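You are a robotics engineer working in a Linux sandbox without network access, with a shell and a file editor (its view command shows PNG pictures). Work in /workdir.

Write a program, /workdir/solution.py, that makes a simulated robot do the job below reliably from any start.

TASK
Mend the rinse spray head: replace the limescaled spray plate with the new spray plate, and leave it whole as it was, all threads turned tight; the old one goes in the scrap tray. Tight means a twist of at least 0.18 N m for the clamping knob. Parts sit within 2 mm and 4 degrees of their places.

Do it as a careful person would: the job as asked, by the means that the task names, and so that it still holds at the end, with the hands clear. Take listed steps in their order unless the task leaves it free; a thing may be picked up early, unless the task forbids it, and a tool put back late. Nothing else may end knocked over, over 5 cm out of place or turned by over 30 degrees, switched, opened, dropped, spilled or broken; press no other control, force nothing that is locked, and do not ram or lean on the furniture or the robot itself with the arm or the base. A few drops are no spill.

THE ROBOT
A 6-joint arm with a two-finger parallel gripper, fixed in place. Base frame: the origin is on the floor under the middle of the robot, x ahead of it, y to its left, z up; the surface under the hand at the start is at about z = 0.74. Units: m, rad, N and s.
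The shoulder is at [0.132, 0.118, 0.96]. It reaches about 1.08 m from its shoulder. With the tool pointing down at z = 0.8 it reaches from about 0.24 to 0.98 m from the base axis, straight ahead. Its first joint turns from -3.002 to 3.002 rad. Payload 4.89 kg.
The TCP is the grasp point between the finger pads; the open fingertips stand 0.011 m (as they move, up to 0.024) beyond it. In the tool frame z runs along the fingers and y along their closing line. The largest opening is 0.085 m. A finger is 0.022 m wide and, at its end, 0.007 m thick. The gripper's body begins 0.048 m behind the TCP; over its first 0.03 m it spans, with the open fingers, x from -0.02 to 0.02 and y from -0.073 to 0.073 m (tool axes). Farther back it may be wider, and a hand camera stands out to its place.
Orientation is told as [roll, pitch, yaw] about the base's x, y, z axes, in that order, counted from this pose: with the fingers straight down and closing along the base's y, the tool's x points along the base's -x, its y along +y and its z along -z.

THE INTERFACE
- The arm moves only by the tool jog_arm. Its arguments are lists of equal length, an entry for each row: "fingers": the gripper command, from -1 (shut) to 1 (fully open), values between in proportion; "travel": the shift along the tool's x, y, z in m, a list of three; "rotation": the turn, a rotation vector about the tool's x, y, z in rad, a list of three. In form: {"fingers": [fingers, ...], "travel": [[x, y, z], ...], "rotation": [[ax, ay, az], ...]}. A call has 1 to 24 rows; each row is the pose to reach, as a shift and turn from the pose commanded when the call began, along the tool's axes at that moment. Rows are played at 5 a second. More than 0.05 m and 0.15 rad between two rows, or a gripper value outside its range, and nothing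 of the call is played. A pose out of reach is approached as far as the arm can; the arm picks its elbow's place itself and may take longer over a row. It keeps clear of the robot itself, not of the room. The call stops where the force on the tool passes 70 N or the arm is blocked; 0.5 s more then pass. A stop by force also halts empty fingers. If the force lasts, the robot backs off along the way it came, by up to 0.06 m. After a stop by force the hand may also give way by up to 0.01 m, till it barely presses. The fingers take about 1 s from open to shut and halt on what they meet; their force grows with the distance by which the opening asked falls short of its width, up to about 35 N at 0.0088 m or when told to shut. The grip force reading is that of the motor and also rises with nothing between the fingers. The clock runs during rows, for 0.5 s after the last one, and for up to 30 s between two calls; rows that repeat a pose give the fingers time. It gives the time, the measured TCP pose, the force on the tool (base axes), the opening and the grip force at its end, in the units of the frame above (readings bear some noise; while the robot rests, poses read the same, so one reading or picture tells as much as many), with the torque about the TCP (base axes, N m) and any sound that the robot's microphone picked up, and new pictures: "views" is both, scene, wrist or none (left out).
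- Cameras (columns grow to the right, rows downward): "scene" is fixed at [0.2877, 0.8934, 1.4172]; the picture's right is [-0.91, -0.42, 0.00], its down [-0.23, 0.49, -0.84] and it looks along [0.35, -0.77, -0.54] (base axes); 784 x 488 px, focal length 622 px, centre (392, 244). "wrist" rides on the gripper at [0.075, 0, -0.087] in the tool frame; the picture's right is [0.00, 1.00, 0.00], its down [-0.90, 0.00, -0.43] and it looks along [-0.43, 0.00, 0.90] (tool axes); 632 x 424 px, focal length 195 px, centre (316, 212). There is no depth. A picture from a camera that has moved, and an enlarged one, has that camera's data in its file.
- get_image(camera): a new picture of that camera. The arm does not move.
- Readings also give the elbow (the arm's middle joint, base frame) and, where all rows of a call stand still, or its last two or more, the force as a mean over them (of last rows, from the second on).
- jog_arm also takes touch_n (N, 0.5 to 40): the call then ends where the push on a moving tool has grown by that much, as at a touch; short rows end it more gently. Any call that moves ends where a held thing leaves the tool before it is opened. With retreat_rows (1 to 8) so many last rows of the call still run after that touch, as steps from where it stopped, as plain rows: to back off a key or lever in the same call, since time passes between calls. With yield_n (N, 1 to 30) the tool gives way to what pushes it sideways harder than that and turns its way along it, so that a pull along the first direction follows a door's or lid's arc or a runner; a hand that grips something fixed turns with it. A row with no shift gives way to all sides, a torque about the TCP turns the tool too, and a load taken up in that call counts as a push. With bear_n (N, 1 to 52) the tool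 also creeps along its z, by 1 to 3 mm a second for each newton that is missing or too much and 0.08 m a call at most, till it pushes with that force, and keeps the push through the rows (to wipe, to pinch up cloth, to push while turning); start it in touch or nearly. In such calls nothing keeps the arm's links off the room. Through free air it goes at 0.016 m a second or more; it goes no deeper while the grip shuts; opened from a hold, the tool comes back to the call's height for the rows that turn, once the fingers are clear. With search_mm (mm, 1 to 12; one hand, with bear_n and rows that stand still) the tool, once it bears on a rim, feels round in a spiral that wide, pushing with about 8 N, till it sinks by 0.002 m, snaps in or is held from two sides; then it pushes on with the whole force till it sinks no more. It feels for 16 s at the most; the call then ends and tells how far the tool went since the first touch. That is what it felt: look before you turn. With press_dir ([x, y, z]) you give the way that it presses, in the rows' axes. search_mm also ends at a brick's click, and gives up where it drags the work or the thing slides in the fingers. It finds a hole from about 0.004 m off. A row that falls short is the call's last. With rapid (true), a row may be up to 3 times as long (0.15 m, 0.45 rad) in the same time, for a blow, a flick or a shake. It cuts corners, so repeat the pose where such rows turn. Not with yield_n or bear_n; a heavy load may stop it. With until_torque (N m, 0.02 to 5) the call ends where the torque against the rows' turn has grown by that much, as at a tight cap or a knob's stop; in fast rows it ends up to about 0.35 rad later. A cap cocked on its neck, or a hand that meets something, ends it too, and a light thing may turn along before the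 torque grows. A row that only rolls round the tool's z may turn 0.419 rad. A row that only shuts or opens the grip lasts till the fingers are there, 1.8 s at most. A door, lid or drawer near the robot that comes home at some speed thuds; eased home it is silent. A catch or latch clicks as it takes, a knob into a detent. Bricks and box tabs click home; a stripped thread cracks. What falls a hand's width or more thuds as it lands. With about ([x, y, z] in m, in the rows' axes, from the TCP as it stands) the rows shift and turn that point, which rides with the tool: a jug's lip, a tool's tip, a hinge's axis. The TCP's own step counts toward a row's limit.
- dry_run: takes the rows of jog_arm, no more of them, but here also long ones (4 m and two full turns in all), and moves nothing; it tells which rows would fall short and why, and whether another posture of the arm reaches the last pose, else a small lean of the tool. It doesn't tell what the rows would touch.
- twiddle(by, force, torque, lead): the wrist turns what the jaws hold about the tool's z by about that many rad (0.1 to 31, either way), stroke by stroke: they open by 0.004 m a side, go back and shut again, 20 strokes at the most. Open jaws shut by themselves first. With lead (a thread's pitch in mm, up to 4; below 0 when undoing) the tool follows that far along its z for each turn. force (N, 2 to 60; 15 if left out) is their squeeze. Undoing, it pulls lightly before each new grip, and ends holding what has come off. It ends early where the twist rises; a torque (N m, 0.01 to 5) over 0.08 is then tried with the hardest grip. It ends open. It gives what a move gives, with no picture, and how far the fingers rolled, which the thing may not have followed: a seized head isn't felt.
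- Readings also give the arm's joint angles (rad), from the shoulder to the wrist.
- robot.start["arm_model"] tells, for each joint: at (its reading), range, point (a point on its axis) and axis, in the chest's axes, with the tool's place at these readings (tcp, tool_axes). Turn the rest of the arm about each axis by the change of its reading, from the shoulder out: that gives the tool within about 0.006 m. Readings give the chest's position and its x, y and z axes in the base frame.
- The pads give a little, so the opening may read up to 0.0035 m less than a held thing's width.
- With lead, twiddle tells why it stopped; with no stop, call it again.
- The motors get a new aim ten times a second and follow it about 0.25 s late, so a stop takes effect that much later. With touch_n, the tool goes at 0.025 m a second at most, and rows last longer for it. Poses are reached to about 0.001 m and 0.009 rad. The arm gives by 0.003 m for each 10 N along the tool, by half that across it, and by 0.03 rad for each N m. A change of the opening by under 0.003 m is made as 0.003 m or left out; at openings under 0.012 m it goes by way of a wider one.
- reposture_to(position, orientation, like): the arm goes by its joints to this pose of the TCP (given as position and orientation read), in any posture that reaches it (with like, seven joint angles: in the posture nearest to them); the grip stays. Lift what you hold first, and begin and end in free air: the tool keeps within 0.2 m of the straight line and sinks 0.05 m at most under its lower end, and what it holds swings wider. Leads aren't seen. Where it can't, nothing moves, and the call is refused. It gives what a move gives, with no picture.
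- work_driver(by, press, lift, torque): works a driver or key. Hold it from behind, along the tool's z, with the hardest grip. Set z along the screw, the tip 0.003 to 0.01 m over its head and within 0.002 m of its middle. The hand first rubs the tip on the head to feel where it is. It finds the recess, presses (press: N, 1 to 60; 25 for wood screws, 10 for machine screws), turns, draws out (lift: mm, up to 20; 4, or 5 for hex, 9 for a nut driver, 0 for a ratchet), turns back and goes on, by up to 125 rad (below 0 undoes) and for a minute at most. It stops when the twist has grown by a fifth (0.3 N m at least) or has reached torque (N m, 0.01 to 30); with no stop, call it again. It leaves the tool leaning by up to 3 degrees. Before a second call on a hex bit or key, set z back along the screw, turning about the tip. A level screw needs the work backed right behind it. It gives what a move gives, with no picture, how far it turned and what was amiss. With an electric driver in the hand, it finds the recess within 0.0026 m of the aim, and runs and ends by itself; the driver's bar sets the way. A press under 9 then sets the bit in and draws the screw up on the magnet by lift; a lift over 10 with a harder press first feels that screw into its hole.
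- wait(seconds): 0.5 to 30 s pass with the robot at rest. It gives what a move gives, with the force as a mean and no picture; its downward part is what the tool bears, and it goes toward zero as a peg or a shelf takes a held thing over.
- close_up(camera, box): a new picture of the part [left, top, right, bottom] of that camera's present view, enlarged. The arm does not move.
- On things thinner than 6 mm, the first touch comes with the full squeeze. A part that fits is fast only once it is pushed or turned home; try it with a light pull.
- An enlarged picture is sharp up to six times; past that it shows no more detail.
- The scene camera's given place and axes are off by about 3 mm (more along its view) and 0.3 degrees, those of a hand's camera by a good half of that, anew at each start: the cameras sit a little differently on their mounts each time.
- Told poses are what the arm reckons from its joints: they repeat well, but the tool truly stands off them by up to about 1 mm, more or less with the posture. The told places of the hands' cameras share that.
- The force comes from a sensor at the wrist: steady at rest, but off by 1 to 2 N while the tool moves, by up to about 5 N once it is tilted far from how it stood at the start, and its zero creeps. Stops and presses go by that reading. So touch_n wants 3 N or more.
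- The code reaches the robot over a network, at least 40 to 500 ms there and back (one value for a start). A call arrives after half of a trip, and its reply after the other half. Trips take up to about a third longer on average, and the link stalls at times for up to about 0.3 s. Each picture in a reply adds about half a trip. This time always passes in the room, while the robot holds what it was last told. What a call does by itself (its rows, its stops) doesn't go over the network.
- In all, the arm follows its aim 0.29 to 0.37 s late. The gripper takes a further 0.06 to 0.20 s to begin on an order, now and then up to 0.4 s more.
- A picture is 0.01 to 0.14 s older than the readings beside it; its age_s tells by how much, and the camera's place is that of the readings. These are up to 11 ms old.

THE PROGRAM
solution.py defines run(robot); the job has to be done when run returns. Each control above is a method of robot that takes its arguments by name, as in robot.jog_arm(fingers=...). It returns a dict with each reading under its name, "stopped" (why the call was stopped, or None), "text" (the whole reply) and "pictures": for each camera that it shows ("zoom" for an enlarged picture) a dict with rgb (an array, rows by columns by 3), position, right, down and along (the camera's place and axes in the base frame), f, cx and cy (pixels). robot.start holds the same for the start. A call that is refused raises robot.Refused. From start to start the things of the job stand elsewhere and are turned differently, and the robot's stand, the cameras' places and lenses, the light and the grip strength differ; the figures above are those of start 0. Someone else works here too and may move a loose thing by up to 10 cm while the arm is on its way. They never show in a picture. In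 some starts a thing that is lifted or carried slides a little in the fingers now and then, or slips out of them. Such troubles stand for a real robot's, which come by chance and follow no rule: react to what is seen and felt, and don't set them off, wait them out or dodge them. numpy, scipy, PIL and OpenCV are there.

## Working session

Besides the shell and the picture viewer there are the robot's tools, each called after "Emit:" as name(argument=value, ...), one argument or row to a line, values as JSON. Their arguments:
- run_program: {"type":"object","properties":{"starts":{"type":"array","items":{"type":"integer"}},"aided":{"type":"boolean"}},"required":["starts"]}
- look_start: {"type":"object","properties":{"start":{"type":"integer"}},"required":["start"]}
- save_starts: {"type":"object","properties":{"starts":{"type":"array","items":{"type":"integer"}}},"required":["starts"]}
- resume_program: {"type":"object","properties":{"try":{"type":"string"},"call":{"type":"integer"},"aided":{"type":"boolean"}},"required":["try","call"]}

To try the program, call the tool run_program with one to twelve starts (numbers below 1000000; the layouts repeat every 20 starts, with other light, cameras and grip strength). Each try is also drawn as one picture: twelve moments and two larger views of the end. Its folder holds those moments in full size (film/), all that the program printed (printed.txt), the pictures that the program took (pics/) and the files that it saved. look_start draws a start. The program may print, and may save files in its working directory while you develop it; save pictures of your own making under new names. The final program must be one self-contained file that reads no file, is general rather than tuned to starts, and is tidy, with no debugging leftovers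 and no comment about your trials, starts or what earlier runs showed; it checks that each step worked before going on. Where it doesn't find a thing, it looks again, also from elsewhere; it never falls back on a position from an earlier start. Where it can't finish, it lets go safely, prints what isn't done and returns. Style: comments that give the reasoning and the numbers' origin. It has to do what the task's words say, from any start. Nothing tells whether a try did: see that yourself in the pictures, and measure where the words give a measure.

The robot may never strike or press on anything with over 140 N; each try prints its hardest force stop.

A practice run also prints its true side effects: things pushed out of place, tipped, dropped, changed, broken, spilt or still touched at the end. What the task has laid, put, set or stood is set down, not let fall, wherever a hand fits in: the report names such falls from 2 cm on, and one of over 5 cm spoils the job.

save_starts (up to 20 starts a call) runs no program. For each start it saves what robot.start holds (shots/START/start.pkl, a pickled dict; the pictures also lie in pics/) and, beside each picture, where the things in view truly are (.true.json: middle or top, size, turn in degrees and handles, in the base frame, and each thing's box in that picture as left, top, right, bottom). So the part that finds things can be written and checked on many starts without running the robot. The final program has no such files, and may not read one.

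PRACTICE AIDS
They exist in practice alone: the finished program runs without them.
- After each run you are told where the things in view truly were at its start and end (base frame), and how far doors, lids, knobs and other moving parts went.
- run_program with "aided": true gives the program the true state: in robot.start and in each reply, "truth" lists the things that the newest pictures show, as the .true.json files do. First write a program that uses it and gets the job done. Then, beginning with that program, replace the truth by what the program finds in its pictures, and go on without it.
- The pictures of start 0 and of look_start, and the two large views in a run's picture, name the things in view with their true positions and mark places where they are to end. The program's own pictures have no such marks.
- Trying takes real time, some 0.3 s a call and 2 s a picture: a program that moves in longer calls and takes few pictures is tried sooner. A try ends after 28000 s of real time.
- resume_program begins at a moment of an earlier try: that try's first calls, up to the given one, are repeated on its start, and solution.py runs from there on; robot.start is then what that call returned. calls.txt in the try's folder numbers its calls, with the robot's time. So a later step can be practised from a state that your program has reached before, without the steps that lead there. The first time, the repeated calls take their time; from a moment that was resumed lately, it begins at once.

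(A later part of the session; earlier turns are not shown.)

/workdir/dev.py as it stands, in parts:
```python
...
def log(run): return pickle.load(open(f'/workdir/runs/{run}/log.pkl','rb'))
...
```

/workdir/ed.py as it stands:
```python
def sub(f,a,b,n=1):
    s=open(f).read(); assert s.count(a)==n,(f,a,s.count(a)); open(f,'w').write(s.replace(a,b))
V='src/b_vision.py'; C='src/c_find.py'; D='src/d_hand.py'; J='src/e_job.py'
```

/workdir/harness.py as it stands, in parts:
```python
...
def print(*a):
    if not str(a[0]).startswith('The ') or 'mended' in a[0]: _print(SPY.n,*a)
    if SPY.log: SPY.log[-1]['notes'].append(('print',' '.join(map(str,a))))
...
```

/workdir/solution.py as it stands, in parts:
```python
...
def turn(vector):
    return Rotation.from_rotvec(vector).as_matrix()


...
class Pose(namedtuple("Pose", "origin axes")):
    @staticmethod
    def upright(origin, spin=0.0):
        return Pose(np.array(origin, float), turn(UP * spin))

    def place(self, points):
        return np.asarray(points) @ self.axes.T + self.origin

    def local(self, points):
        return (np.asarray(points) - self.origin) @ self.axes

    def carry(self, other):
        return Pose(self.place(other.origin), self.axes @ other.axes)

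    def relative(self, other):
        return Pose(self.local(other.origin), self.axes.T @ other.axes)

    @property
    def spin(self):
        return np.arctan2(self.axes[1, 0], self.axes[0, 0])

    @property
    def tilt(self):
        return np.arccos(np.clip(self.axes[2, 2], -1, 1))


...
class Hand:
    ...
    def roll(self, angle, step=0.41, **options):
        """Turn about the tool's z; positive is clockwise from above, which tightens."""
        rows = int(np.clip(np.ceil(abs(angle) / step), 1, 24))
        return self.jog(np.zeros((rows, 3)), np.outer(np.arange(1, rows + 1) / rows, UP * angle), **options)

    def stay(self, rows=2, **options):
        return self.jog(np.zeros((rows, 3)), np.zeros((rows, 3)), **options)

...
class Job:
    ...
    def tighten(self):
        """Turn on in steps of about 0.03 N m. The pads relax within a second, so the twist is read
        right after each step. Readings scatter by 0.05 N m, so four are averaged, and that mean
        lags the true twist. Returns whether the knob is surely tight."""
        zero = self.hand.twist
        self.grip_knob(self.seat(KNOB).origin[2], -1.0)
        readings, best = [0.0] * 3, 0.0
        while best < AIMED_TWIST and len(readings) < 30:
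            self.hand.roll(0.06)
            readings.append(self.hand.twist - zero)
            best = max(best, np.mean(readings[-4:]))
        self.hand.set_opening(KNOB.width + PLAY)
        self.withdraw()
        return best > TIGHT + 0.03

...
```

Emit:
run_program(
  starts=[152,153,156,157,158,159,160,161,162,163,164,165],
  aided=true,
)

```text
start 152: the program ran to its end; ended at 461 s after 249 calls; force stops 0; side effects: none; picture: runs/034_start152/film.png
truly, at the start (base frame, m): new spray plate middle [0.718, 0.224, 0.748], turned -156.0 degrees; spray guard middle [0.595, 0.255, 0.866], turned -90.0 degrees; clamping knob middle [0.595, 0.255, 0.887], turned -90.0 degrees; limescaled spray plate middle [0.595, 0.255, 0.863], turned -90.0 degrees; scrap tray top [0.612, 0.398, 0.744], turned -95.0 degrees
truly, at the end (base frame, m): new spray plate middle [0.595, 0.255, 0.863], turned -150.0 degrees; spray guard middle [0.595, 0.255, 0.866], turned -89.0 degrees; clamping knob middle [0.595, 0.255, 0.887], turned -54.0 degrees; limescaled spray plate middle [0.613, 0.398, 0.752], turned -67.0 degrees; scrap tray top [0.612, 0.398, 0.744], turned -95.0 degrees; scrap tray middle [0.612, 0.398, 0.752], turned -95.0 degrees; spray head leaflet middle [0.954, 0.255, 0.873], turned -89.0 degrees
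246 The spray head is mended.

start 153: the program ran to its end; ended at 434 s after 244 calls; force stops 0; side effects: none; picture: runs/034_start153/film.png
truly, at the start (base frame, m): new spray plate middle [0.651, 0.168, 0.748], turned 0.0 degrees; spray guard middle [0.545, 0.155, 0.866], turned -90.0 degrees; clamping knob middle [0.545, 0.155, 0.887], turned -90.0 degrees; limescaled spray plate middle [0.545, 0.155, 0.863], turned -90.0 degrees; scrap tray top [0.571, 0.298, 0.744], turned -83.0 degrees
truly, at the end (base frame, m): new spray plate middle [0.545, 0.154, 0.863], turned 29.0 degrees; spray guard middle [0.545, 0.155, 0.866], turned -90.0 degrees; clamping knob middle [0.545, 0.155, 0.887], turned -42.0 degrees; limescaled spray plate middle [0.572, 0.298, 0.752], turned -52.0 degrees; scrap tray top [0.571, 0.298, 0.744], turned -83.0 degrees; scrap tray middle [0.571, 0.298, 0.752], turned -83.0 degrees; spray head leaflet middle [0.864, 0.155, 0.873], turned -90.0 degrees
241 The spray head is mended.

start 156: the program ran to its end; ended at 459 s after 249 calls; force stops 0; side effects: none; picture: runs/034_start156/film.png
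truly, at the start (base frame, m): new spray plate middle [0.635, 0.163, 0.748], turned -66.0 degrees; spray guard middle [0.545, 0.255, 0.866], turned -90.0 degrees; clamping knob middle [0.545, 0.255, 0.887], turned -90.0 degrees; limescaled spray plate middle [0.545, 0.255, 0.863], turned -90.0 degrees; scrap tray top [0.686, 0.331, 0.744], turned -101.0 degrees; small burner cap middle [0.528, -0.26, 0.747], turned -90.0 degrees; pan support middle [0.695, -0.17, 0.771], turned -110.0 degrees; large burner head middle [0.528, -0.35, 0.753], turned -20.0 degrees; spill ring middle [0.695, -0.329, 0.749], turned -90.0 degrees
truly, at the end (base frame, m): new spray plate middle [0.545, 0.255, 0.863], turned -30.0 degrees; spray guard middle [0.545, 0.254, 0.866], turned -90.0 degrees; clamping knob middle [0.545, 0.255, 0.887], turned -77.0 degrees; limescaled spray plate middle [0.688, 0.332, 0.752], turned -96.0 degrees; scrap tray top [0.686, 0.331, 0.744], turned -101.0 degrees; spray head leaflet middle [0.881, 0.257, 0.873], turned -90.0 degrees; scrap tray middle [0.686, 0.331, 0.752], turned -101.0 degrees
246 The spray head is mended.

start 157: the program ran to its end; ended at 473 s after 243 calls; force stops 0; side effects: none; picture: runs/034_start157/film.png
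truly, at the start (base frame, m): new spray plate middle [0.728, 0.261, 0.748], turned -145.0 degrees; spray guard middle [0.645, 0.255, 0.866], turned -90.0 degrees; clamping knob middle [0.645, 0.255, 0.887], turned -90.0 degrees; limescaled spray plate middle [0.645, 0.255, 0.863], turned -90.0 degrees; scrap tray top [0.774, 0.389, 0.744], turned -101.0 degrees
truly, at the end (base frame, m): new spray plate middle [0.646, 0.255, 0.863], turned 91.0 degrees; spray guard middle [0.645, 0.255, 0.866], turned -90.0 degrees; clamping knob middle [0.645, 0.255, 0.887], turned -38.0 degrees; limescaled spray plate middle [0.776, 0.389, 0.752], turned -83.0 degrees; scrap tray top [0.774, 0.389, 0.744], turned -101.0 degrees; spray head leaflet middle [0.964, 0.255, 0.873], turned -90.0 degrees; scrap tray middle [0.774, 0.389, 0.752], turned -101.0 degrees
240 The spray head is mended.

start 158: the program ran to its end; ended at 456 s after 244 calls; force stops 0; side effects: none; picture: runs/034_start158/film.png
truly, at the start (base frame, m): new spray plate middle [0.701, 0.272, 0.748], turned -6.0 degrees; spray guard middle [0.545, 0.305, 0.866], turned -90.0 degrees; clamping knob middle [0.545, 0.305, 0.887], turned -90.0 degrees; limescaled spray plate middle [0.545, 0.305, 0.863], turned -90.0 degrees; scrap tray top [0.666, 0.412, 0.744], turned -98.0 degrees; scrap tray middle [0.666, 0.412, 0.752], turned -98.0 degrees; spray head leaflet middle [0.864, 0.305, 0.873], turned -90.0 degrees
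truly, at the end (base frame, m): new spray plate middle [0.545, 0.305, 0.863], turned -30.0 degrees; spray guard middle [0.545, 0.305, 0.866], turned -89.0 degrees; clamping knob middle [0.545, 0.305, 0.887], turned -40.0 degrees; limescaled spray plate middle [0.666, 0.412, 0.752], turned -88.0 degrees; scrap tray top [0.666, 0.412, 0.744], turned -98.0 degrees; spray head leaflet middle [0.864, 0.305, 0.873], turned -90.0 degrees; scrap tray middle [0.666, 0.412, 0.752], turned -98.0 degrees
241 The spray head is mended.

start 159: the program ran to its end; ended at 479 s after 281 calls; force stops 0; side effects: none; picture: runs/034_start159/film.png
truly, at the start (base frame, m): new spray plate middle [0.633, 0.151, 0.748], turned 119.0 degrees; spray guard middle [0.545, 0.305, 0.866], turned -90.0 degrees; clamping knob middle [0.545, 0.305, 0.887], turned -90.0 degrees; limescaled spray plate middle [0.545, 0.305, 0.863], turned -90.0 degrees; scrap tray top [0.641, 0.396, 0.744], turned -113.0 degrees; pan support middle [0.695, -0.12, 0.771], turned -110.0 degrees; small burner cap middle [0.528, -0.21, 0.747], turned -90.0 degrees
truly, at the end (base frame, m): new spray plate middle [0.545, 0.306, 0.863], turned 150.0 degrees; spray guard middle [0.545, 0.305, 0.866], turned -89.0 degrees; clamping knob middle [0.545, 0.305, 0.887], turned -57.0 degrees; limescaled spray plate middle [0.641, 0.395, 0.752], turned -101.0 degrees; scrap tray top [0.641, 0.396, 0.744], turned -113.0 degrees; spray head leaflet middle [0.864, 0.305, 0.873], turned -90.0 degrees; scrap tray middle [0.641, 0.396, 0.752], turned -113.0 degrees
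94 Setback: the spray guard has slipped out of the fingers.
161 Setback: the new spray plate has slipped out of the fingers.
278 The spray head is mended.

start 160: the program ran to its end; ended at 464 s after 246 calls; force stops 0; side effects: none; picture: runs/034_start160/film.png
truly, at the start (base frame, m): new spray plate middle [0.511, 0.362, 0.748], turned -74.0 degrees; spray guard middle [0.595, 0.305, 0.866], turned -90.0 degrees; clamping knob middle [0.595, 0.305, 0.887], turned -90.0 degrees; limescaled spray plate middle [0.595, 0.305, 0.863], turned -90.0 degrees; scrap tray top [0.743, 0.29, 0.744], turned 88.0 degrees; scrap tray middle [0.743, 0.29, 0.752], turned 88.0 degrees
truly, at the end (base frame, m): new spray plate middle [0.595, 0.305, 0.863], turned -90.0 degrees; spray guard middle [0.595, 0.305, 0.866], turned -90.0 degrees; clamping knob middle [0.595, 0.305, 0.887], turned -38.0 degrees; limescaled spray plate middle [0.743, 0.291, 0.752], turned -100.0 degrees; scrap tray top [0.743, 0.29, 0.744], turned 88.0 degrees; spray head leaflet middle [0.929, 0.309, 0.873], turned -90.0 degrees; scrap tray middle [0.743, 0.29, 0.752], turned 88.0 degrees
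243 The spray head is mended.

start 161: the program ran to its end; ended at 455 s after 256 calls; force stops 0; side effects: none; picture: runs/034_start161/film.png
truly, at the start (base frame, m): new spray plate middle [0.506, -0.573, 0.748], turned 77.0 degrees; spray guard middle [0.395, -0.595, 0.866], turned -90.0 degrees; clamping knob middle [0.395, -0.595, 0.887], turned -90.0 degrees; limescaled spray plate middle [0.395, -0.595, 0.863], turned -90.0 degrees; scrap tray top [0.47, -0.434, 0.744], turned -88.0 degrees
truly, at the end (base frame, m): new spray plate middle [0.395, -0.595, 0.863], turned 90.0 degrees; spray guard middle [0.396, -0.595, 0.866], turned -90.0 degrees; clamping knob middle [0.395, -0.595, 0.887], turned -54.0 degrees; limescaled spray plate middle [0.47, -0.435, 0.752], turned -82.0 degrees; scrap tray top [0.47, -0.434, 0.744], turned -88.0 degrees; spray head leaflet middle [0.714, -0.595, 0.873], turned -90.0 degrees; scrap tray middle [0.47, -0.434, 0.752], turned -88.0 degrees
135 Setback: the new spray plate is no longer where it was seen.
253 The spray head is mended.

start 162: the program ran to its end; ended at 517 s after 281 calls; force stops 0; side effects: none; picture: runs/034_start162/film.png
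truly, at the start (base frame, m): new spray plate middle [0.68, 0.308, 0.748], turned 26.0 degrees; spray guard middle [0.545, 0.305, 0.866], turned -90.0 degrees; clamping knob middle [0.545, 0.305, 0.887], turned -90.0 degrees; limescaled spray plate middle [0.545, 0.305, 0.863], turned -90.0 degrees; scrap tray top [0.637, 0.431, 0.744], turned -95.0 degrees
truly, at the end (base frame, m): new spray plate middle [0.545, 0.305, 0.863], turned 30.0 degrees; spray guard middle [0.545, 0.305, 0.866], turned -90.0 degrees; clamping knob middle [0.545, 0.305, 0.887], turned -40.0 degrees; limescaled spray plate middle [0.638, 0.432, 0.752], turned -86.0 degrees; scrap tray top [0.637, 0.431, 0.744], turned -95.0 degrees; scrap tray middle [0.637, 0.431, 0.752], turned -95.0 degrees; spray head leaflet middle [0.88, 0.306, 0.873], turned -90.0 degrees
92 Setback: the spray guard has slipped out of the fingers.
109 Setback: the spray guard has slipped out of the fingers.
278 The spray head is mended.

start 163: the program ran to its end; ended at 514 s after 260 calls; force stops 0; side effects: none; picture: runs/034_start163/film.png
truly, at the start (base frame, m): new spray plate middle [0.236, -0.723, 0.748], turned -61.0 degrees; spray guard middle [0.405, -0.595, 0.866], turned 180.0 degrees; clamping knob middle [0.405, -0.595, 0.887], turned 180.0 degrees; limescaled spray plate middle [0.405, -0.595, 0.863], turned 180.0 degrees; scrap tray top [0.369, -0.723, 0.744], turned 67.0 degrees; scrap tray middle [0.369, -0.723, 0.752], turned 67.0 degrees
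truly, at the end (base frame, m): new spray plate middle [0.405, -0.596, 0.863], turned -60.0 degrees; spray guard middle [0.405, -0.595, 0.866], turned -179.0 degrees; clamping knob middle [0.405, -0.595, 0.887], turned -132.0 degrees; limescaled spray plate middle [0.37, -0.723, 0.752], turned 170.0 degrees; scrap tray top [0.369, -0.723, 0.744], turned 67.0 degrees; spray head leaflet middle [0.405, -0.914, 0.873], turned 180.0 degrees; scrap tray middle [0.369, -0.723, 0.752], turned 67.0 degrees
136 Setback: the new spray plate is no longer where it was seen.
257 The spray head is mended.

start 164: the program ran to its end; ended at 502 s after 242 calls; force stops 0; side effects: none; picture: runs/034_start164/film.png
truly, at the start (base frame, m): new spray plate middle [0.636, -0.644, 0.748], turned 31.0 degrees; spray guard middle [0.495, -0.595, 0.866], turned -90.0 degrees; clamping knob middle [0.495, -0.595, 0.887], turned -90.0 degrees; limescaled spray plate middle [0.495, -0.595, 0.863], turned -90.0 degrees; scrap tray top [0.526, -0.471, 0.744], turned -96.0 degrees; scrap tray middle [0.526, -0.471, 0.752], turned -96.0 degrees
truly, at the end (base frame, m): new spray plate middle [0.495, -0.595, 0.863], turned 30.0 degrees; spray guard middle [0.495, -0.595, 0.866], turned -90.0 degrees; clamping knob middle [0.495, -0.595, 0.887], turned -41.0 degrees; limescaled spray plate middle [0.527, -0.472, 0.752], turned -81.0 degrees; scrap tray top [0.526, -0.471, 0.744], turned -96.0 degrees; scrap tray middle [0.526, -0.471, 0.752], turned -96.0 degrees; spray head leaflet middle [0.819, -0.592, 0.873], turned -91.0 degrees
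239 The spray head is mended.

start 165: the program ran to its end; ended at 486 s after 243 calls; force stops 0; side effects: none; picture: runs/034_start165/film.png
truly, at the start (base frame, m): new spray plate middle [0.545, 0.059, 0.748], turned -174.0 degrees; spray guard middle [0.595, 0.155, 0.866], turned -90.0 degrees; clamping knob middle [0.595, 0.155, 0.887], turned -90.0 degrees; limescaled spray plate middle [0.595, 0.155, 0.863], turned -90.0 degrees; scrap tray top [0.728, 0.135, 0.744], turned -68.0 degrees
truly, at the end (base frame, m): new spray plate middle [0.595, 0.155, 0.863], turned 150.0 degrees; spray guard middle [0.595, 0.155, 0.866], turned -90.0 degrees; clamping knob middle [0.595, 0.155, 0.887], turned -40.0 degrees; limescaled spray plate middle [0.729, 0.136, 0.752], turned -69.0 degrees; scrap tray top [0.728, 0.135, 0.744], turned -68.0 degrees; spray head leaflet middle [0.943, 0.159, 0.873], turned -90.0 degrees; scrap tray middle [0.728, 0.135, 0.752], turned -68.0 degrees
240 The spray head is mended.
```

```bash
cd /workdir; python - <<'E'
from dev import *
import os
for r in sorted(os.listdir('runs')):
    if r[:3] not in('031','033','034'): continue
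    L=log(r); T=[e for e in L if e['tag'].endswith('screw_on/tighten') and e['last_row'][2][2]>0.05]
    if not T: continue
    tw=np.array([e['now']['ft_torque'][2] for e in T]); z=np.mean([e['now']['ft_torque'][2] for e in L[T[0]['n']-9:T[0]['n']-3]])
    print(r,'n',len(T),'F',T[-1]['now']['grasp_force'],'zero',round(z,2),'last',tw[-6:].round(2),'yaw',L[-1]['truth']['clamping knob']['yaw'])
E
python rep.py c 034_start156 212 242 | cut -c1-170
```

```text
031_start100 n 8 F 28.8 zero 0.0 last [0.19 0.22 0.25 0.31 0.28 0.33] yaw -54.0
031_start101 n 9 F 41.9 zero 0.0 last [0.16 0.19 0.19 0.23 0.37 0.4 ] yaw -59.0
031_start105 n 10 F 40.8 zero -0.01 last [0.17 0.17 0.23 0.24 0.22 0.31] yaw -38.0
031_start114 n 10 F 33.4 zero -0.0 last [0.15 0.17 0.2  0.27 0.3  0.32] yaw -129.0
031_start116 n 11 F 38.6 zero -0.01 last [0.19 0.21 0.21 0.26 0.26 0.33] yaw -41.0
031_start12 n 15 F 36.7 zero 0.01 last [0.23 0.21 0.31 0.22 0.35 0.33] yaw -40.0
031_start145 n 11 F 41.0 zero 0.0 last [0.14 0.18 0.23 0.29 0.27 0.25] yaw -35.0
031_start15 n 12 F 41.6 zero -0.02 last [0.18 0.16 0.17 0.24 0.3  0.33] yaw -136.0
031_start18 n 7 F 36.0 zero 0.01 last [0.17 0.22 0.22 0.23 0.31 0.4 ] yaw -39.0
031_start4 n 12 F 40.0 zero -0.02 last [0.14 0.16 0.2  0.21 0.26 0.3 ] yaw -55.0
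031_start9 n 8 F 37.0 zero -0.02 last [0.13 0.13 0.19 0.18 0.28 0.27] yaw -36.0
033_start135 n 8 F 33.9 zero -0.0 last [0.2  0.21 0.28 0.26 0.24 0.28] yaw -136.0
033_start140 n 9 F 37.7 zero 0.0 last [0.17 0.15 0.24 0.29 0.34 0.36] yaw -55.0
033_start141 n 8 F 35.8 zero -0.02 last [0.13 0.15 0.19 0.2  0.26 0.27] yaw -35.0
033_start142 n 7 F 38.0 zero -0.0 last [0.14 0.16 0.17 0.25 0.3  0.34] yaw -54.0
033_start143 n 7 F 30.0 zero -0.01 last [0.19 0.22 0.23 0.19 0.27 0.32] yaw -130.0
033_start147 n 9 F 36.1 zero 0.0 last [0.16 0.19 0.21 0.29 0.3  0.24] yaw -38.0
033_start148 n 8 F 39.1 zero -0.0 last [0.18 0.21 0.22 0.29 0.27 0.31] yaw -57.0
033_start149 n 9 F 33.7 zero -0.01 last [0.17 0.13 0.27 0.26 0.22 0.31] yaw -33.0
033_start150 n 8 F 29.0 zero -0.0 last [0.18 0.15 0.22 0.24 0.31 0.29] yaw -40.0
033_start151 n 13 F 44.8 zero -0.01 last [0.2  0.08 0.2  0.28 0.26 0.31] yaw -53.0
033_start175 n 9 F 30.9 zero -0.0 last [0.14 0.21 0.19 0.3  0.33 0.34] yaw -135.0
034_start152 n 14 F 29.6 zero 0.01 last [0.2  0.22 0.19 0.26 0.31 0.34] yaw -54.0
034_start153 n 11 F 34.3 zero -0.0 last [0.17 0.14 0.22 0.29 0.32 0.3 ] yaw -42.0
034_start156 n 10 F 29.5 zero -0.02 last [0.15 0.11 0.19 0.27 0.26 0.2 ] yaw -77.0
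034_start157 n 9 F 41.9 zero -0.0 last [0.18 0.18 0.17 0.26 0.25 0.34] yaw -38.0
034_start158 n 12 F 31.2 zero -0.0 last [0.29 0.23 0.21 0.16 0.32 0.32] yaw -40.0
034_start159 n 9 F 35.7 zero 0.01 last [0.12 0.16 0.18 0.17 0.4  0.43] yaw -57.0
034_start160 n 11 F 40.6 zero -0.0 last [0.18 0.18 0.19 0.24 0.28 0.32] yaw -38.0
034_start161 n 7 F 34.7 zero 0.0 last [0.19 0.18 0.21 0.24 0.29 0.32] yaw -54.0
034_start162 n 12 F 34.8 zero -0.0 last [0.21 0.17 0.17 0.26 0.29 0.32] yaw -40.0
034_start163 n 13 F 33.7 zero 0.01 last [0.26 0.2  0.18 0.3  0.32 0.37] yaw -132.0
034_start164 n 10 F 29.7 zero 0.02 last [0.22 0.22 0.26 0.29 0.27 0.32] yaw -41.0
034_start165 n 10 F 41.1 zero -0.0 last [0.13 0.13 0.23 0.24 0.29 0.31] yaw -40.0
212 jog_a screw_on/grip_knob 401.9 [0.5449, 0.2549, 0.9078] [0.1, 0.3, -0.3] -0.01 0.0401 j7 -2.798   
213 jog_a screw_on/grip_knob 402.9 [0.5449, 0.2549, 0.9078] [-0.1, 0.2, -0.3] -0.02 0.0401 j7 -2.794   
214 jog_a screw_on/grip_knob 404.5 [0.545, 0.2552, 0.907] [0.2, 0.9, 0.5] 0.0 0.0281 j7 -2.794   
215 jog_a bring:clamp/screw_on 410.1 [0.545, 0.2551, 0.9062] [0.4, -0.1, -2.8] -0.06 0.0281 j7 2.798 {'until_torque': 0.08}  
216 jog_a screw_on/grip_knob 412.4 [0.5452, 0.2552, 0.9072] [0.3, 0.4, -0.3] -0.04 0.0396 j7 2.798   
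217 jog_a screw_on/grip_knob 415.9 [0.5453, 0.2551, 0.9072] [-0.1, -0.1, 0.2] -0.02 0.0401 j7 -2.796   
218 jog_a screw_on/grip_knob 416.9 [0.5453, 0.2551, 0.9062] [-0.2, 0.1, 0.0] -0.01 0.0396 j7 -2.793   
219 jog_a screw_on/grip_knob 418.6 [0.5448, 0.2552, 0.9062] [-2.4, -2.8, 0.4] -0.04 0.0271 j7 -2.791   
220 jog_a bring:clamp/screw_on 422.1 [0.5449, 0.2549, 0.9055] [-1.0, -0.3, -0.5] -0.08 0.0271 j7 1.34 {'until_torque': 0.08} stopped in row 12: the torque grew by the amo
221 jog_a bring:clamp/screw_on 423.6 [0.5449, 0.2549, 0.9055] [0.3, 0.3, 0.0] -0.01 0.0403 j7 1.337   
222 jog_a screw_on/withdraw 424.6 [0.5446, 0.255, 0.9452] [0.3, 0.5, -0.3] -0.02 0.0403 j7 1.337   
223 jog_a feel_top/travel 427.3 [0.5456, 0.2549, 0.9411] [0.0, 0.4, -0.2] -0.01 0.0 j7 -0.007   
224 jog_a screw_on/feel_top 429.9 [0.5455, 0.255, 0.9194] [-0.1, 0.4, 0.7] -0.01 0.0 j7 -0.005 {'touch_n': 4} stopped in row 10: the force on the tool changed by as much 
225 jog_a screw_on/feel_top 430.9 [0.5453, 0.255, 0.9313] [-0.2, 0.1, -0.7] -0.04 0.0 j7 -0.005   
226 jog_a tighten/grip_knob 432.6 [0.5453, 0.255, 0.9314] [0.0, 0.3, -0.7] -0.03 0.0401 j7 -0.005   
227 jog_a tighten/grip_knob 434.0 [0.5453, 0.255, 0.9314] [0.2, 0.2, -0.7] -0.01 0.0401 j7 -1.0   
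228 jog_a tighten/grip_knob 435.7 [0.5451, 0.2558, 0.9051] [0.4, 0.4, 0.1] -0.01 0.0401 j7 -0.997   
229 jog_a tighten/grip_knob 437.3 [0.5452, 0.2558, 0.9052] [0.6, 0.1, 0.1] 0.0 0.0281 j7 -0.997   
230 jog_a screw_on/tighten 438.2 [0.5452, 0.2558, 0.9052] [0.1, 0.2, -0.1] 0.07 0.0281 j7 -0.941   
231 jog_a screw_on/tighten 439.2 [0.5453, 0.2557, 0.9052] [0.4, -0.3, 0.2] 0.11 0.0281 j7 -0.876   
232 jog_a screw_on/tighten 440.2 [0.5453, 0.2557, 0.9052] [0.1, 0.2, 0.3] 0.09 0.0281 j7 -0.819   
233 jog_a screw_on/tighten 441.1 [0.5453, 0.2557, 0.9051] [0.0, 0.2, 0.5] 0.14 0.0281 j7 -0.763   
234 jog_a screw_on/tighten 442.1 [0.5454, 0.2557, 0.9051] [-0.5, 0.9, 0.9] 0.15 0.0281 j7 -0.703   
235 jog_a screw_on/tighten 443.0 [0.5454, 0.2556, 0.9051] [1.9, -0.3, 0.4] 0.11 0.0281 j7 -0.644   
236 jog_a screw_on/tighten 444.0 [0.5455, 0.2556, 0.9051] [0.7, 0.0, 0.2] 0.19 0.0281 j7 -0.588   
237 jog_a screw_on/tighten 445.0 [0.5455, 0.2556, 0.9051] [0.1, 0.7, 0.0] 0.27 0.0281 j7 -0.529   
238 jog_a screw_on/tighten 445.9 [0.5456, 0.2556, 0.9051] [0.1, 0.6, 0.8] 0.26 0.0281 j7 -0.468   
239 jog_a screw_on/tighten 446.9 [0.5456, 0.2556, 0.9051] [0.3, -0.6, 0.1] 0.2 0.0276 j7 -0.41   
240 jog_a screw_on/tighten 448.2 [0.5456, 0.2555, 0.9051] [-0.1, 0.3, 0.0] -0.01 0.0396 j7 -0.4   
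241 jog_a tighten/withdraw 449.2 [0.5453, 0.2556, 0.9446] [-0.3, 0.5, -0.6] -0.02 0.0396 j7 -0.4   
242 jog_a hover/travel 451.1 [0.6875, 0.3323, 0.9447] [-0.3, 0.3, -0.3] -0.04 0.0295 j7 -0.4   
```

```bash
cd /workdir; grep -n "twist" src/*.py; python - <<'E'
from ed import *
sub(D,'''    @property
    def twist(self):
        """The torque against a clockwise turn."""
        return self.now["ft_torque"][2]

''','')
sub(D,'''    def stay(self, rows=2, **options):
''','''    def twist_after(self, angle):
        """Roll, and read the torque against a clockwise turn."""
        self.roll(angle)
        return self.now["ft_torque"][2]

    def stay(self, rows=2, **options):
''')
sub(J,'''        zero = self.hand.twist
''','''        zero = np.mean([self.hand.twist_after(0.0) for _ in range(4)])      # with the hand still free
''')
sub(J,'''            self.hand.roll(0.06)
            readings.append(self.hand.twist - zero)
''','''            readings.append(self.hand.twist_after(0.06) - zero)
''')
E
grep -n "twist" src/*.py harness.py; cat src/*.py harness.py > solution.py
```

```text
src/d_hand.py:90:    def twist(self):
src/e_job.py:567:        """Turn on in steps of about 0.03 N m. The pads relax within a second, so the twist is read
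src/e_job.py:569:        lags the true twist. Returns whether the knob is surely tight."""
src/e_job.py:570:        zero = self.hand.twist
src/e_job.py:575:            readings.append(self.hand.twist - zero)
src/d_hand.py:171:    def twist_after(self, angle):
src/e_job.py:567:        """Turn on in steps of about 0.03 N m. The pads relax within a second, so the twist is read
src/e_job.py:569:        lags the true twist. Returns whether the knob is surely tight."""
src/e_job.py:570:        zero = np.mean([self.hand.twist_after(0.0) for _ in range(4)])      # with the hand still free
src/e_job.py:574:            readings.append(self.hand.twist_after(0.06) - zero)
```

Emit:
run_program(
  starts=[166,167,168,169,170,171,172,173,174,176,177,178],
  aided=true,
)

```text
start 166: the program ran to its end; ended at 475 s after 251 calls; force stops 0; side effects: none; picture: runs/035_start166/film.png
truly, at the start (base frame, m): new spray plate middle [0.635, -0.524, 0.748], turned -114.0 degrees; spray guard middle [0.417, -0.495, 0.866], turned -45.0 degrees; clamping knob middle [0.417, -0.495, 0.887], turned -45.0 degrees; limescaled spray plate middle [0.417, -0.495, 0.863], turned -45.0 degrees; scrap tray top [0.477, -0.409, 0.744], turned -115.0 degrees
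truly, at the end (base frame, m): new spray plate middle [0.417, -0.495, 0.863], turned -105.0 degrees; spray guard middle [0.417, -0.495, 0.866], turned -45.0 degrees; clamping knob middle [0.417, -0.495, 0.887], turned -9.0 degrees; limescaled spray plate middle [0.477, -0.41, 0.752], turned -58.0 degrees; scrap tray top [0.477, -0.409, 0.744], turned -115.0 degrees; spray head leaflet middle [0.626, -0.284, 0.873], turned -46.0 degrees; scrap tray middle [0.477, -0.409, 0.752], turned -115.0 degrees
248 The spray head is mended.

start 167: the program ran to its end; ended at 421 s after 245 calls; force stops 0; side effects: none; picture: runs/035_start167/film.png
truly, at the start (base frame, m): new spray plate middle [0.552, 0.091, 0.748], turned -128.0 degrees; spray guard middle [0.545, 0.205, 0.866], turned -90.0 degrees; clamping knob middle [0.545, 0.205, 0.887], turned -90.0 degrees; limescaled spray plate middle [0.545, 0.205, 0.863], turned -90.0 degrees; scrap tray top [0.662, 0.251, 0.744], turned -78.0 degrees; pan support middle [0.695, -0.22, 0.771], turned -110.0 degrees; small burner cap middle [0.528, -0.31, 0.747], turned -90.0 degrees; large burner head middle [0.528, -0.4, 0.753], turned -20.0 degrees
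truly, at the end (base frame, m): new spray plate middle [0.545, 0.205, 0.863], turned -90.0 degrees; spray guard middle [0.545, 0.205, 0.866], turned -89.0 degrees; clamping knob middle [0.545, 0.205, 0.887], turned -39.0 degrees; limescaled spray plate middle [0.662, 0.251, 0.752], turned -111.0 degrees; scrap tray top [0.662, 0.251, 0.744], turned -78.0 degrees; spray head leaflet middle [0.864, 0.205, 0.873], turned -90.0 degrees; scrap tray middle [0.662, 0.251, 0.752], turned -78.0 degrees
242 The spray head is mended.

start 168: the program ran to its end; ended at 430 s after 249 calls; force stops 0; side effects: none; picture: runs/035_start168/film.png
truly, at the start (base frame, m): new spray plate middle [0.715, 0.294, 0.748], turned 5.0 degrees; spray guard middle [0.545, 0.305, 0.866], turned -90.0 degrees; clamping knob middle [0.545, 0.305, 0.887], turned -90.0 degrees; limescaled spray plate middle [0.545, 0.305, 0.863], turned -90.0 degrees; scrap tray top [0.589, 0.423, 0.744], turned -98.0 degrees; pan support middle [0.695, -0.12, 0.771], turned -110.0 degrees; small burner cap middle [0.528, -0.21, 0.747], turned -90.0 degrees
truly, at the end (base frame, m): new spray plate middle [0.545, 0.305, 0.863], turned 29.0 degrees; spray guard middle [0.545, 0.304, 0.866], turned -90.0 degrees; clamping knob middle [0.545, 0.305, 0.887], turned -40.0 degrees; limescaled spray plate middle [0.589, 0.422, 0.752], turned -86.0 degrees; scrap tray top [0.589, 0.423, 0.744], turned -98.0 degrees; scrap tray middle [0.589, 0.423, 0.752], turned -98.0 degrees; spray head leaflet middle [0.864, 0.305, 0.873], turned -90.0 degrees
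246 The spray head is mended.

start 169: the program ran to its end; ended at 539 s after 244 calls; force stops 0; side effects: none; picture: runs/035_start169/film.png
truly, at the start (base frame, m): new spray plate middle [0.574, 0.09, 0.748], turned -104.0 degrees; spray guard middle [0.545, 0.205, 0.866], turned -90.0 degrees; clamping knob middle [0.545, 0.205, 0.887], turned -90.0 degrees; limescaled spray plate middle [0.545, 0.205, 0.863], turned -90.0 degrees; scrap tray top [0.636, 0.339, 0.744], turned -83.0 degrees
truly, at the end (base frame, m): new spray plate middle [0.546, 0.205, 0.863], turned -90.0 degrees; spray guard middle [0.545, 0.205, 0.866], turned -89.0 degrees; clamping knob middle [0.545, 0.205, 0.887], turned -32.0 degrees; limescaled spray plate middle [0.637, 0.34, 0.752], turned -83.0 degrees; scrap tray top [0.636, 0.339, 0.744], turned -83.0 degrees; spray head leaflet middle [0.866, 0.202, 0.873], turned -90.0 degrees; scrap tray middle [0.636, 0.339, 0.752], turned -83.0 degrees
241 The spray head is mended.

start 170: the program ran to its end; ended at 512 s after 246 calls; force stops 0; side effects: none; picture: runs/035_start170/film.png
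truly, at the start (base frame, m): new spray plate middle [0.728, 0.349, 0.748], turned 9.0 degrees; spray guard middle [0.595, 0.355, 0.866], turned -90.0 degrees; clamping knob middle [0.595, 0.355, 0.887], turned -90.0 degrees; limescaled spray plate middle [0.595, 0.355, 0.863], turned -90.0 degrees; scrap tray top [0.628, 0.477, 0.744], turned -95.0 degrees; pan support middle [0.745, -0.07, 0.771], turned -110.0 degrees
truly, at the end (base frame, m): new spray plate middle [0.596, 0.355, 0.863], turned -30.0 degrees; spray guard middle [0.595, 0.356, 0.866], turned -89.0 degrees; clamping knob middle [0.595, 0.355, 0.887], turned -50.0 degrees; limescaled spray plate middle [0.629, 0.478, 0.752], turned -82.0 degrees; scrap tray top [0.628, 0.477, 0.744], turned -95.0 degrees; scrap tray middle [0.628, 0.477, 0.752], turned -95.0 degrees; spray head leaflet middle [0.914, 0.355, 0.873], turned -90.0 degrees
243 The spray head is mended.

start 171: the program ran to its end; ended at 483 s after 247 calls; force stops 0; side effects: none; picture: runs/035_start171/film.png
truly, at the start (base frame, m): new spray plate middle [0.636, 0.134, 0.748], turned 158.0 degrees; spray guard middle [0.545, 0.205, 0.866], turned -90.0 degrees; clamping knob middle [0.545, 0.205, 0.887], turned -90.0 degrees; limescaled spray plate middle [0.545, 0.205, 0.863], turned -90.0 degrees; scrap tray top [0.645, 0.341, 0.744], turned -94.0 degrees; pan support middle [0.695, -0.22, 0.771], turned -110.0 degrees; spray head leaflet middle [0.861, 0.205, 0.873], turned -88.0 degrees
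truly, at the end (base frame, m): new spray plate middle [0.546, 0.205, 0.863], turned 150.0 degrees; spray guard middle [0.545, 0.205, 0.866], turned -90.0 degrees; clamping knob middle [0.545, 0.205, 0.887], turned -27.0 degrees; limescaled spray plate middle [0.646, 0.342, 0.752], turned -79.0 degrees; scrap tray top [0.645, 0.341, 0.744], turned -94.0 degrees; spray head leaflet middle [0.861, 0.205, 0.873], turned -88.0 degrees; scrap tray middle [0.645, 0.341, 0.752], turned -94.0 degrees
244 The spray head is mended.

start 172: the program ran to its end; ended at 534 s after 247 calls; force stops 0; side effects: none; picture: runs/035_start172/film.png
truly, at the start (base frame, m): new spray plate middle [0.718, 0.224, 0.748], turned -156.0 degrees; spray guard middle [0.595, 0.255, 0.866], turned -90.0 degrees; clamping knob middle [0.595, 0.255, 0.887], turned -90.0 degrees; limescaled spray plate middle [0.595, 0.255, 0.863], turned -90.0 degrees; scrap tray top [0.612, 0.398, 0.744], turned -95.0 degrees
truly, at the end (base frame, m): new spray plate middle [0.595, 0.255, 0.863], turned -150.0 degrees; spray guard middle [0.595, 0.255, 0.866], turned -90.0 degrees; clamping knob middle [0.595, 0.255, 0.887], turned -42.0 degrees; limescaled spray plate middle [0.613, 0.397, 0.752], turned -76.0 degrees; scrap tray top [0.612, 0.398, 0.744], turned -95.0 degrees; scrap tray middle [0.612, 0.398, 0.752], turned -95.0 degrees; spray head leaflet middle [0.954, 0.255, 0.873], turned -89.0 degrees
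244 The spray head is mended.

start 173: the program ran to its end; ended at 476 s after 269 calls; force stops 0; side effects: none; picture: runs/035_start173/film.png
truly, at the start (base frame, m): new spray plate middle [0.651, 0.168, 0.748], turned 0.0 degrees; spray guard middle [0.545, 0.155, 0.866], turned -90.0 degrees; clamping knob middle [0.545, 0.155, 0.887], turned -90.0 degrees; limescaled spray plate middle [0.545, 0.155, 0.863], turned -90.0 degrees; scrap tray top [0.571, 0.298, 0.744], turned -83.0 degrees; spray head leaflet middle [0.864, 0.155, 0.873], turned -90.0 degrees; scrap tray middle [0.571, 0.298, 0.752], turned -83.0 degrees
truly, at the end (base frame, m): new spray plate middle [0.546, 0.155, 0.863], turned 30.0 degrees; spray guard middle [0.545, 0.155, 0.866], turned -90.0 degrees; clamping knob middle [0.545, 0.155, 0.887], turned -42.0 degrees; limescaled spray plate middle [0.573, 0.299, 0.752], turned -76.0 degrees; scrap tray top [0.571, 0.298, 0.744], turned -83.0 degrees; scrap tray middle [0.571, 0.298, 0.752], turned -83.0 degrees; spray head leaflet middle [0.864, 0.155, 0.873], turned -90.0 degrees
146 Setback: the new spray plate is not turned as it was.
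266 The spray head is mended.

start 174: the program ran to its end; ended at 538 s after 250 calls; force stops 0; side effects: none; picture: runs/035_start174/film.png
truly, at the start (base frame, m): new spray plate middle [0.327, -0.805, 0.748], turned -177.0 degrees; spray guard middle [0.355, -0.645, 0.866], turned 180.0 degrees; clamping knob middle [0.355, -0.645, 0.887], turned 180.0 degrees; limescaled spray plate middle [0.355, -0.645, 0.863], turned 180.0 degrees; scrap tray top [0.458, -0.765, 0.744], turned -177.0 degrees; pan support middle [-0.07, -0.795, 0.771], turned 160.0 degrees; small burner cap middle [-0.16, -0.628, 0.747], turned 180.0 degrees; large burner head middle [-0.25, -0.628, 0.753], turned -110.0 degrees; spill ring middle [-0.229, -0.795, 0.749], turned 180.0 degrees
truly, at the end (base frame, m): new spray plate middle [0.354, -0.645, 0.863], turned 180.0 degrees; spray guard middle [0.355, -0.645, 0.866], turned -179.0 degrees; clamping knob middle [0.355, -0.645, 0.887], turned -132.0 degrees; limescaled spray plate middle [0.458, -0.764, 0.752], turned -176.0 degrees; scrap tray top [0.458, -0.765, 0.744], turned -177.0 degrees; scrap tray middle [0.458, -0.765, 0.752], turned -177.0 degrees; spray head leaflet middle [0.355, -0.964, 0.873], turned 180.0 degrees
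247 The spray head is mended.

start 176: the program ran to its end; ended at 511 s after 262 calls; force stops 0; side effects: none; picture: runs/035_start176/film.png
truly, at the start (base frame, m): new spray plate middle [0.635, 0.163, 0.748], turned -66.0 degrees; spray guard middle [0.545, 0.255, 0.866], turned -90.0 degrees; clamping knob middle [0.545, 0.255, 0.887], turned -90.0 degrees; limescaled spray plate middle [0.545, 0.255, 0.863], turned -90.0 degrees; scrap tray top [0.686, 0.331, 0.744], turned -101.0 degrees
truly, at the end (base frame, m): new spray plate middle [0.545, 0.255, 0.863], turned -30.0 degrees; spray guard middle [0.545, 0.255, 0.866], turned -89.0 degrees; clamping knob middle [0.545, 0.255, 0.887], turned -30.0 degrees; limescaled spray plate middle [0.688, 0.332, 0.752], turned -87.0 degrees; scrap tray top [0.686, 0.331, 0.744], turned -101.0 degrees; spray head leaflet middle [0.881, 0.257, 0.873], turned -90.0 degrees; scrap tray middle [0.686, 0.331, 0.752], turned -101.0 degrees
172 Setback: the clamping knob is no longer where it was seen.
259 The spray head is mended.

start 177: the program ran to its end; ended at 486 s after 247 calls; force stops 0; side effects: none; picture: runs/035_start177/film.png
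truly, at the start (base frame, m): new spray plate middle [0.728, 0.261, 0.748], turned -145.0 degrees; spray guard middle [0.645, 0.255, 0.866], turned -90.0 degrees; clamping knob middle [0.645, 0.255, 0.887], turned -90.0 degrees; limescaled spray plate middle [0.645, 0.255, 0.863], turned -90.0 degrees; scrap tray top [0.774, 0.389, 0.744], turned -101.0 degrees
truly, at the end (base frame, m): new spray plate middle [0.646, 0.255, 0.863], turned 91.0 degrees; spray guard middle [0.645, 0.255, 0.866], turned -89.0 degrees; clamping knob middle [0.645, 0.255, 0.887], turned -40.0 degrees; limescaled spray plate middle [0.775, 0.389, 0.752], turned -82.0 degrees; scrap tray top [0.774, 0.389, 0.744], turned -101.0 degrees; spray head leaflet middle [0.964, 0.255, 0.873], turned -90.0 degrees; scrap tray middle [0.774, 0.389, 0.752], turned -101.0 degrees
244 The spray head is mended.

start 178: the program ran to its end; ended at 503 s after 248 calls; force stops 0; side effects: none; picture: runs/035_start178/film.png
truly, at the start (base frame, m): new spray plate middle [0.701, 0.272, 0.748], turned -6.0 degrees; spray guard middle [0.545, 0.305, 0.866], turned -90.0 degrees; clamping knob middle [0.545, 0.305, 0.887], turned -90.0 degrees; limescaled spray plate middle [0.545, 0.305, 0.863], turned -90.0 degrees; scrap tray top [0.666, 0.412, 0.744], turned -98.0 degrees
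truly, at the end (base frame, m): new spray plate middle [0.545, 0.304, 0.863], turned -30.0 degrees; spray guard middle [0.545, 0.305, 0.866], turned -90.0 degrees; clamping knob middle [0.545, 0.305, 0.887], turned -57.0 degrees; limescaled spray plate middle [0.668, 0.412, 0.752], turned -88.0 degrees; scrap tray top [0.666, 0.412, 0.744], turned -98.0 degrees; spray head leaflet middle [0.864, 0.305, 0.873], turned -90.0 degrees; scrap tray middle [0.666, 0.412, 0.752], turned -98.0 degrees
245 The spray head is mended.
```

```bash
cd /workdir; cp -r src old/src_v5; cat src/*.py > solution.py; python - <<'E'
import ast,re
s=open('solution.py').read(); t=ast.parse(s)
print(len(s.splitlines()),'lines; longest',max(map(len,s.splitlines())))
names=[n.name for n in ast.walk(t) if isinstance(n,(ast.FunctionDef,ast.ClassDef))]+[x.id for n in t.body if isinstance(n,ast.Assign) for y in n.targets for x in ast.walk(y) if isinstance(x,ast.Name)]
print('unused',[n for n in names if len(re.findall(r'\b'+n+r'\b',s))<2])
print(re.findall(r'.*(?:truth|open\(|pickle|trial|earlier run|debug|TODO|start \d).*',s))
E
grep -n "print(" solution.py; sed -n 20,34p solution.py; md5sum solution.py
```

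```text
1390 lines; longest 115
unused []
[]
1026:                print(f"The {part.name} lies tilted by {np.degrees(pose.tilt):.0f} degrees; setting it up.")
1069:        print(f"The {part.name} is hemmed in; drawing it clear.")
1336:                print(f"Setback: {setback}.")
1386:        print("The spray head is mended.")
1388:        print(f"Stopped: {reason}. Not done: {'; '.join(name for name, _ in steps)}.")
import numpy as np
from scipy import ndimage
from scipy.optimize import least_squares
from scipy.spatial.transform import Rotation

UP = np.array([0.0, 0.0, 1.0])
NOMINAL_TABLE = 0.74        # from the task; only a first guess, the height is measured


# ---------------------------------------------------------------- geometry

def turn(vector):
    return Rotation.from_rotvec(vector).as_matrix()


c0def8c2b387b7fc3eb529099df0d8e5  solution.py
```

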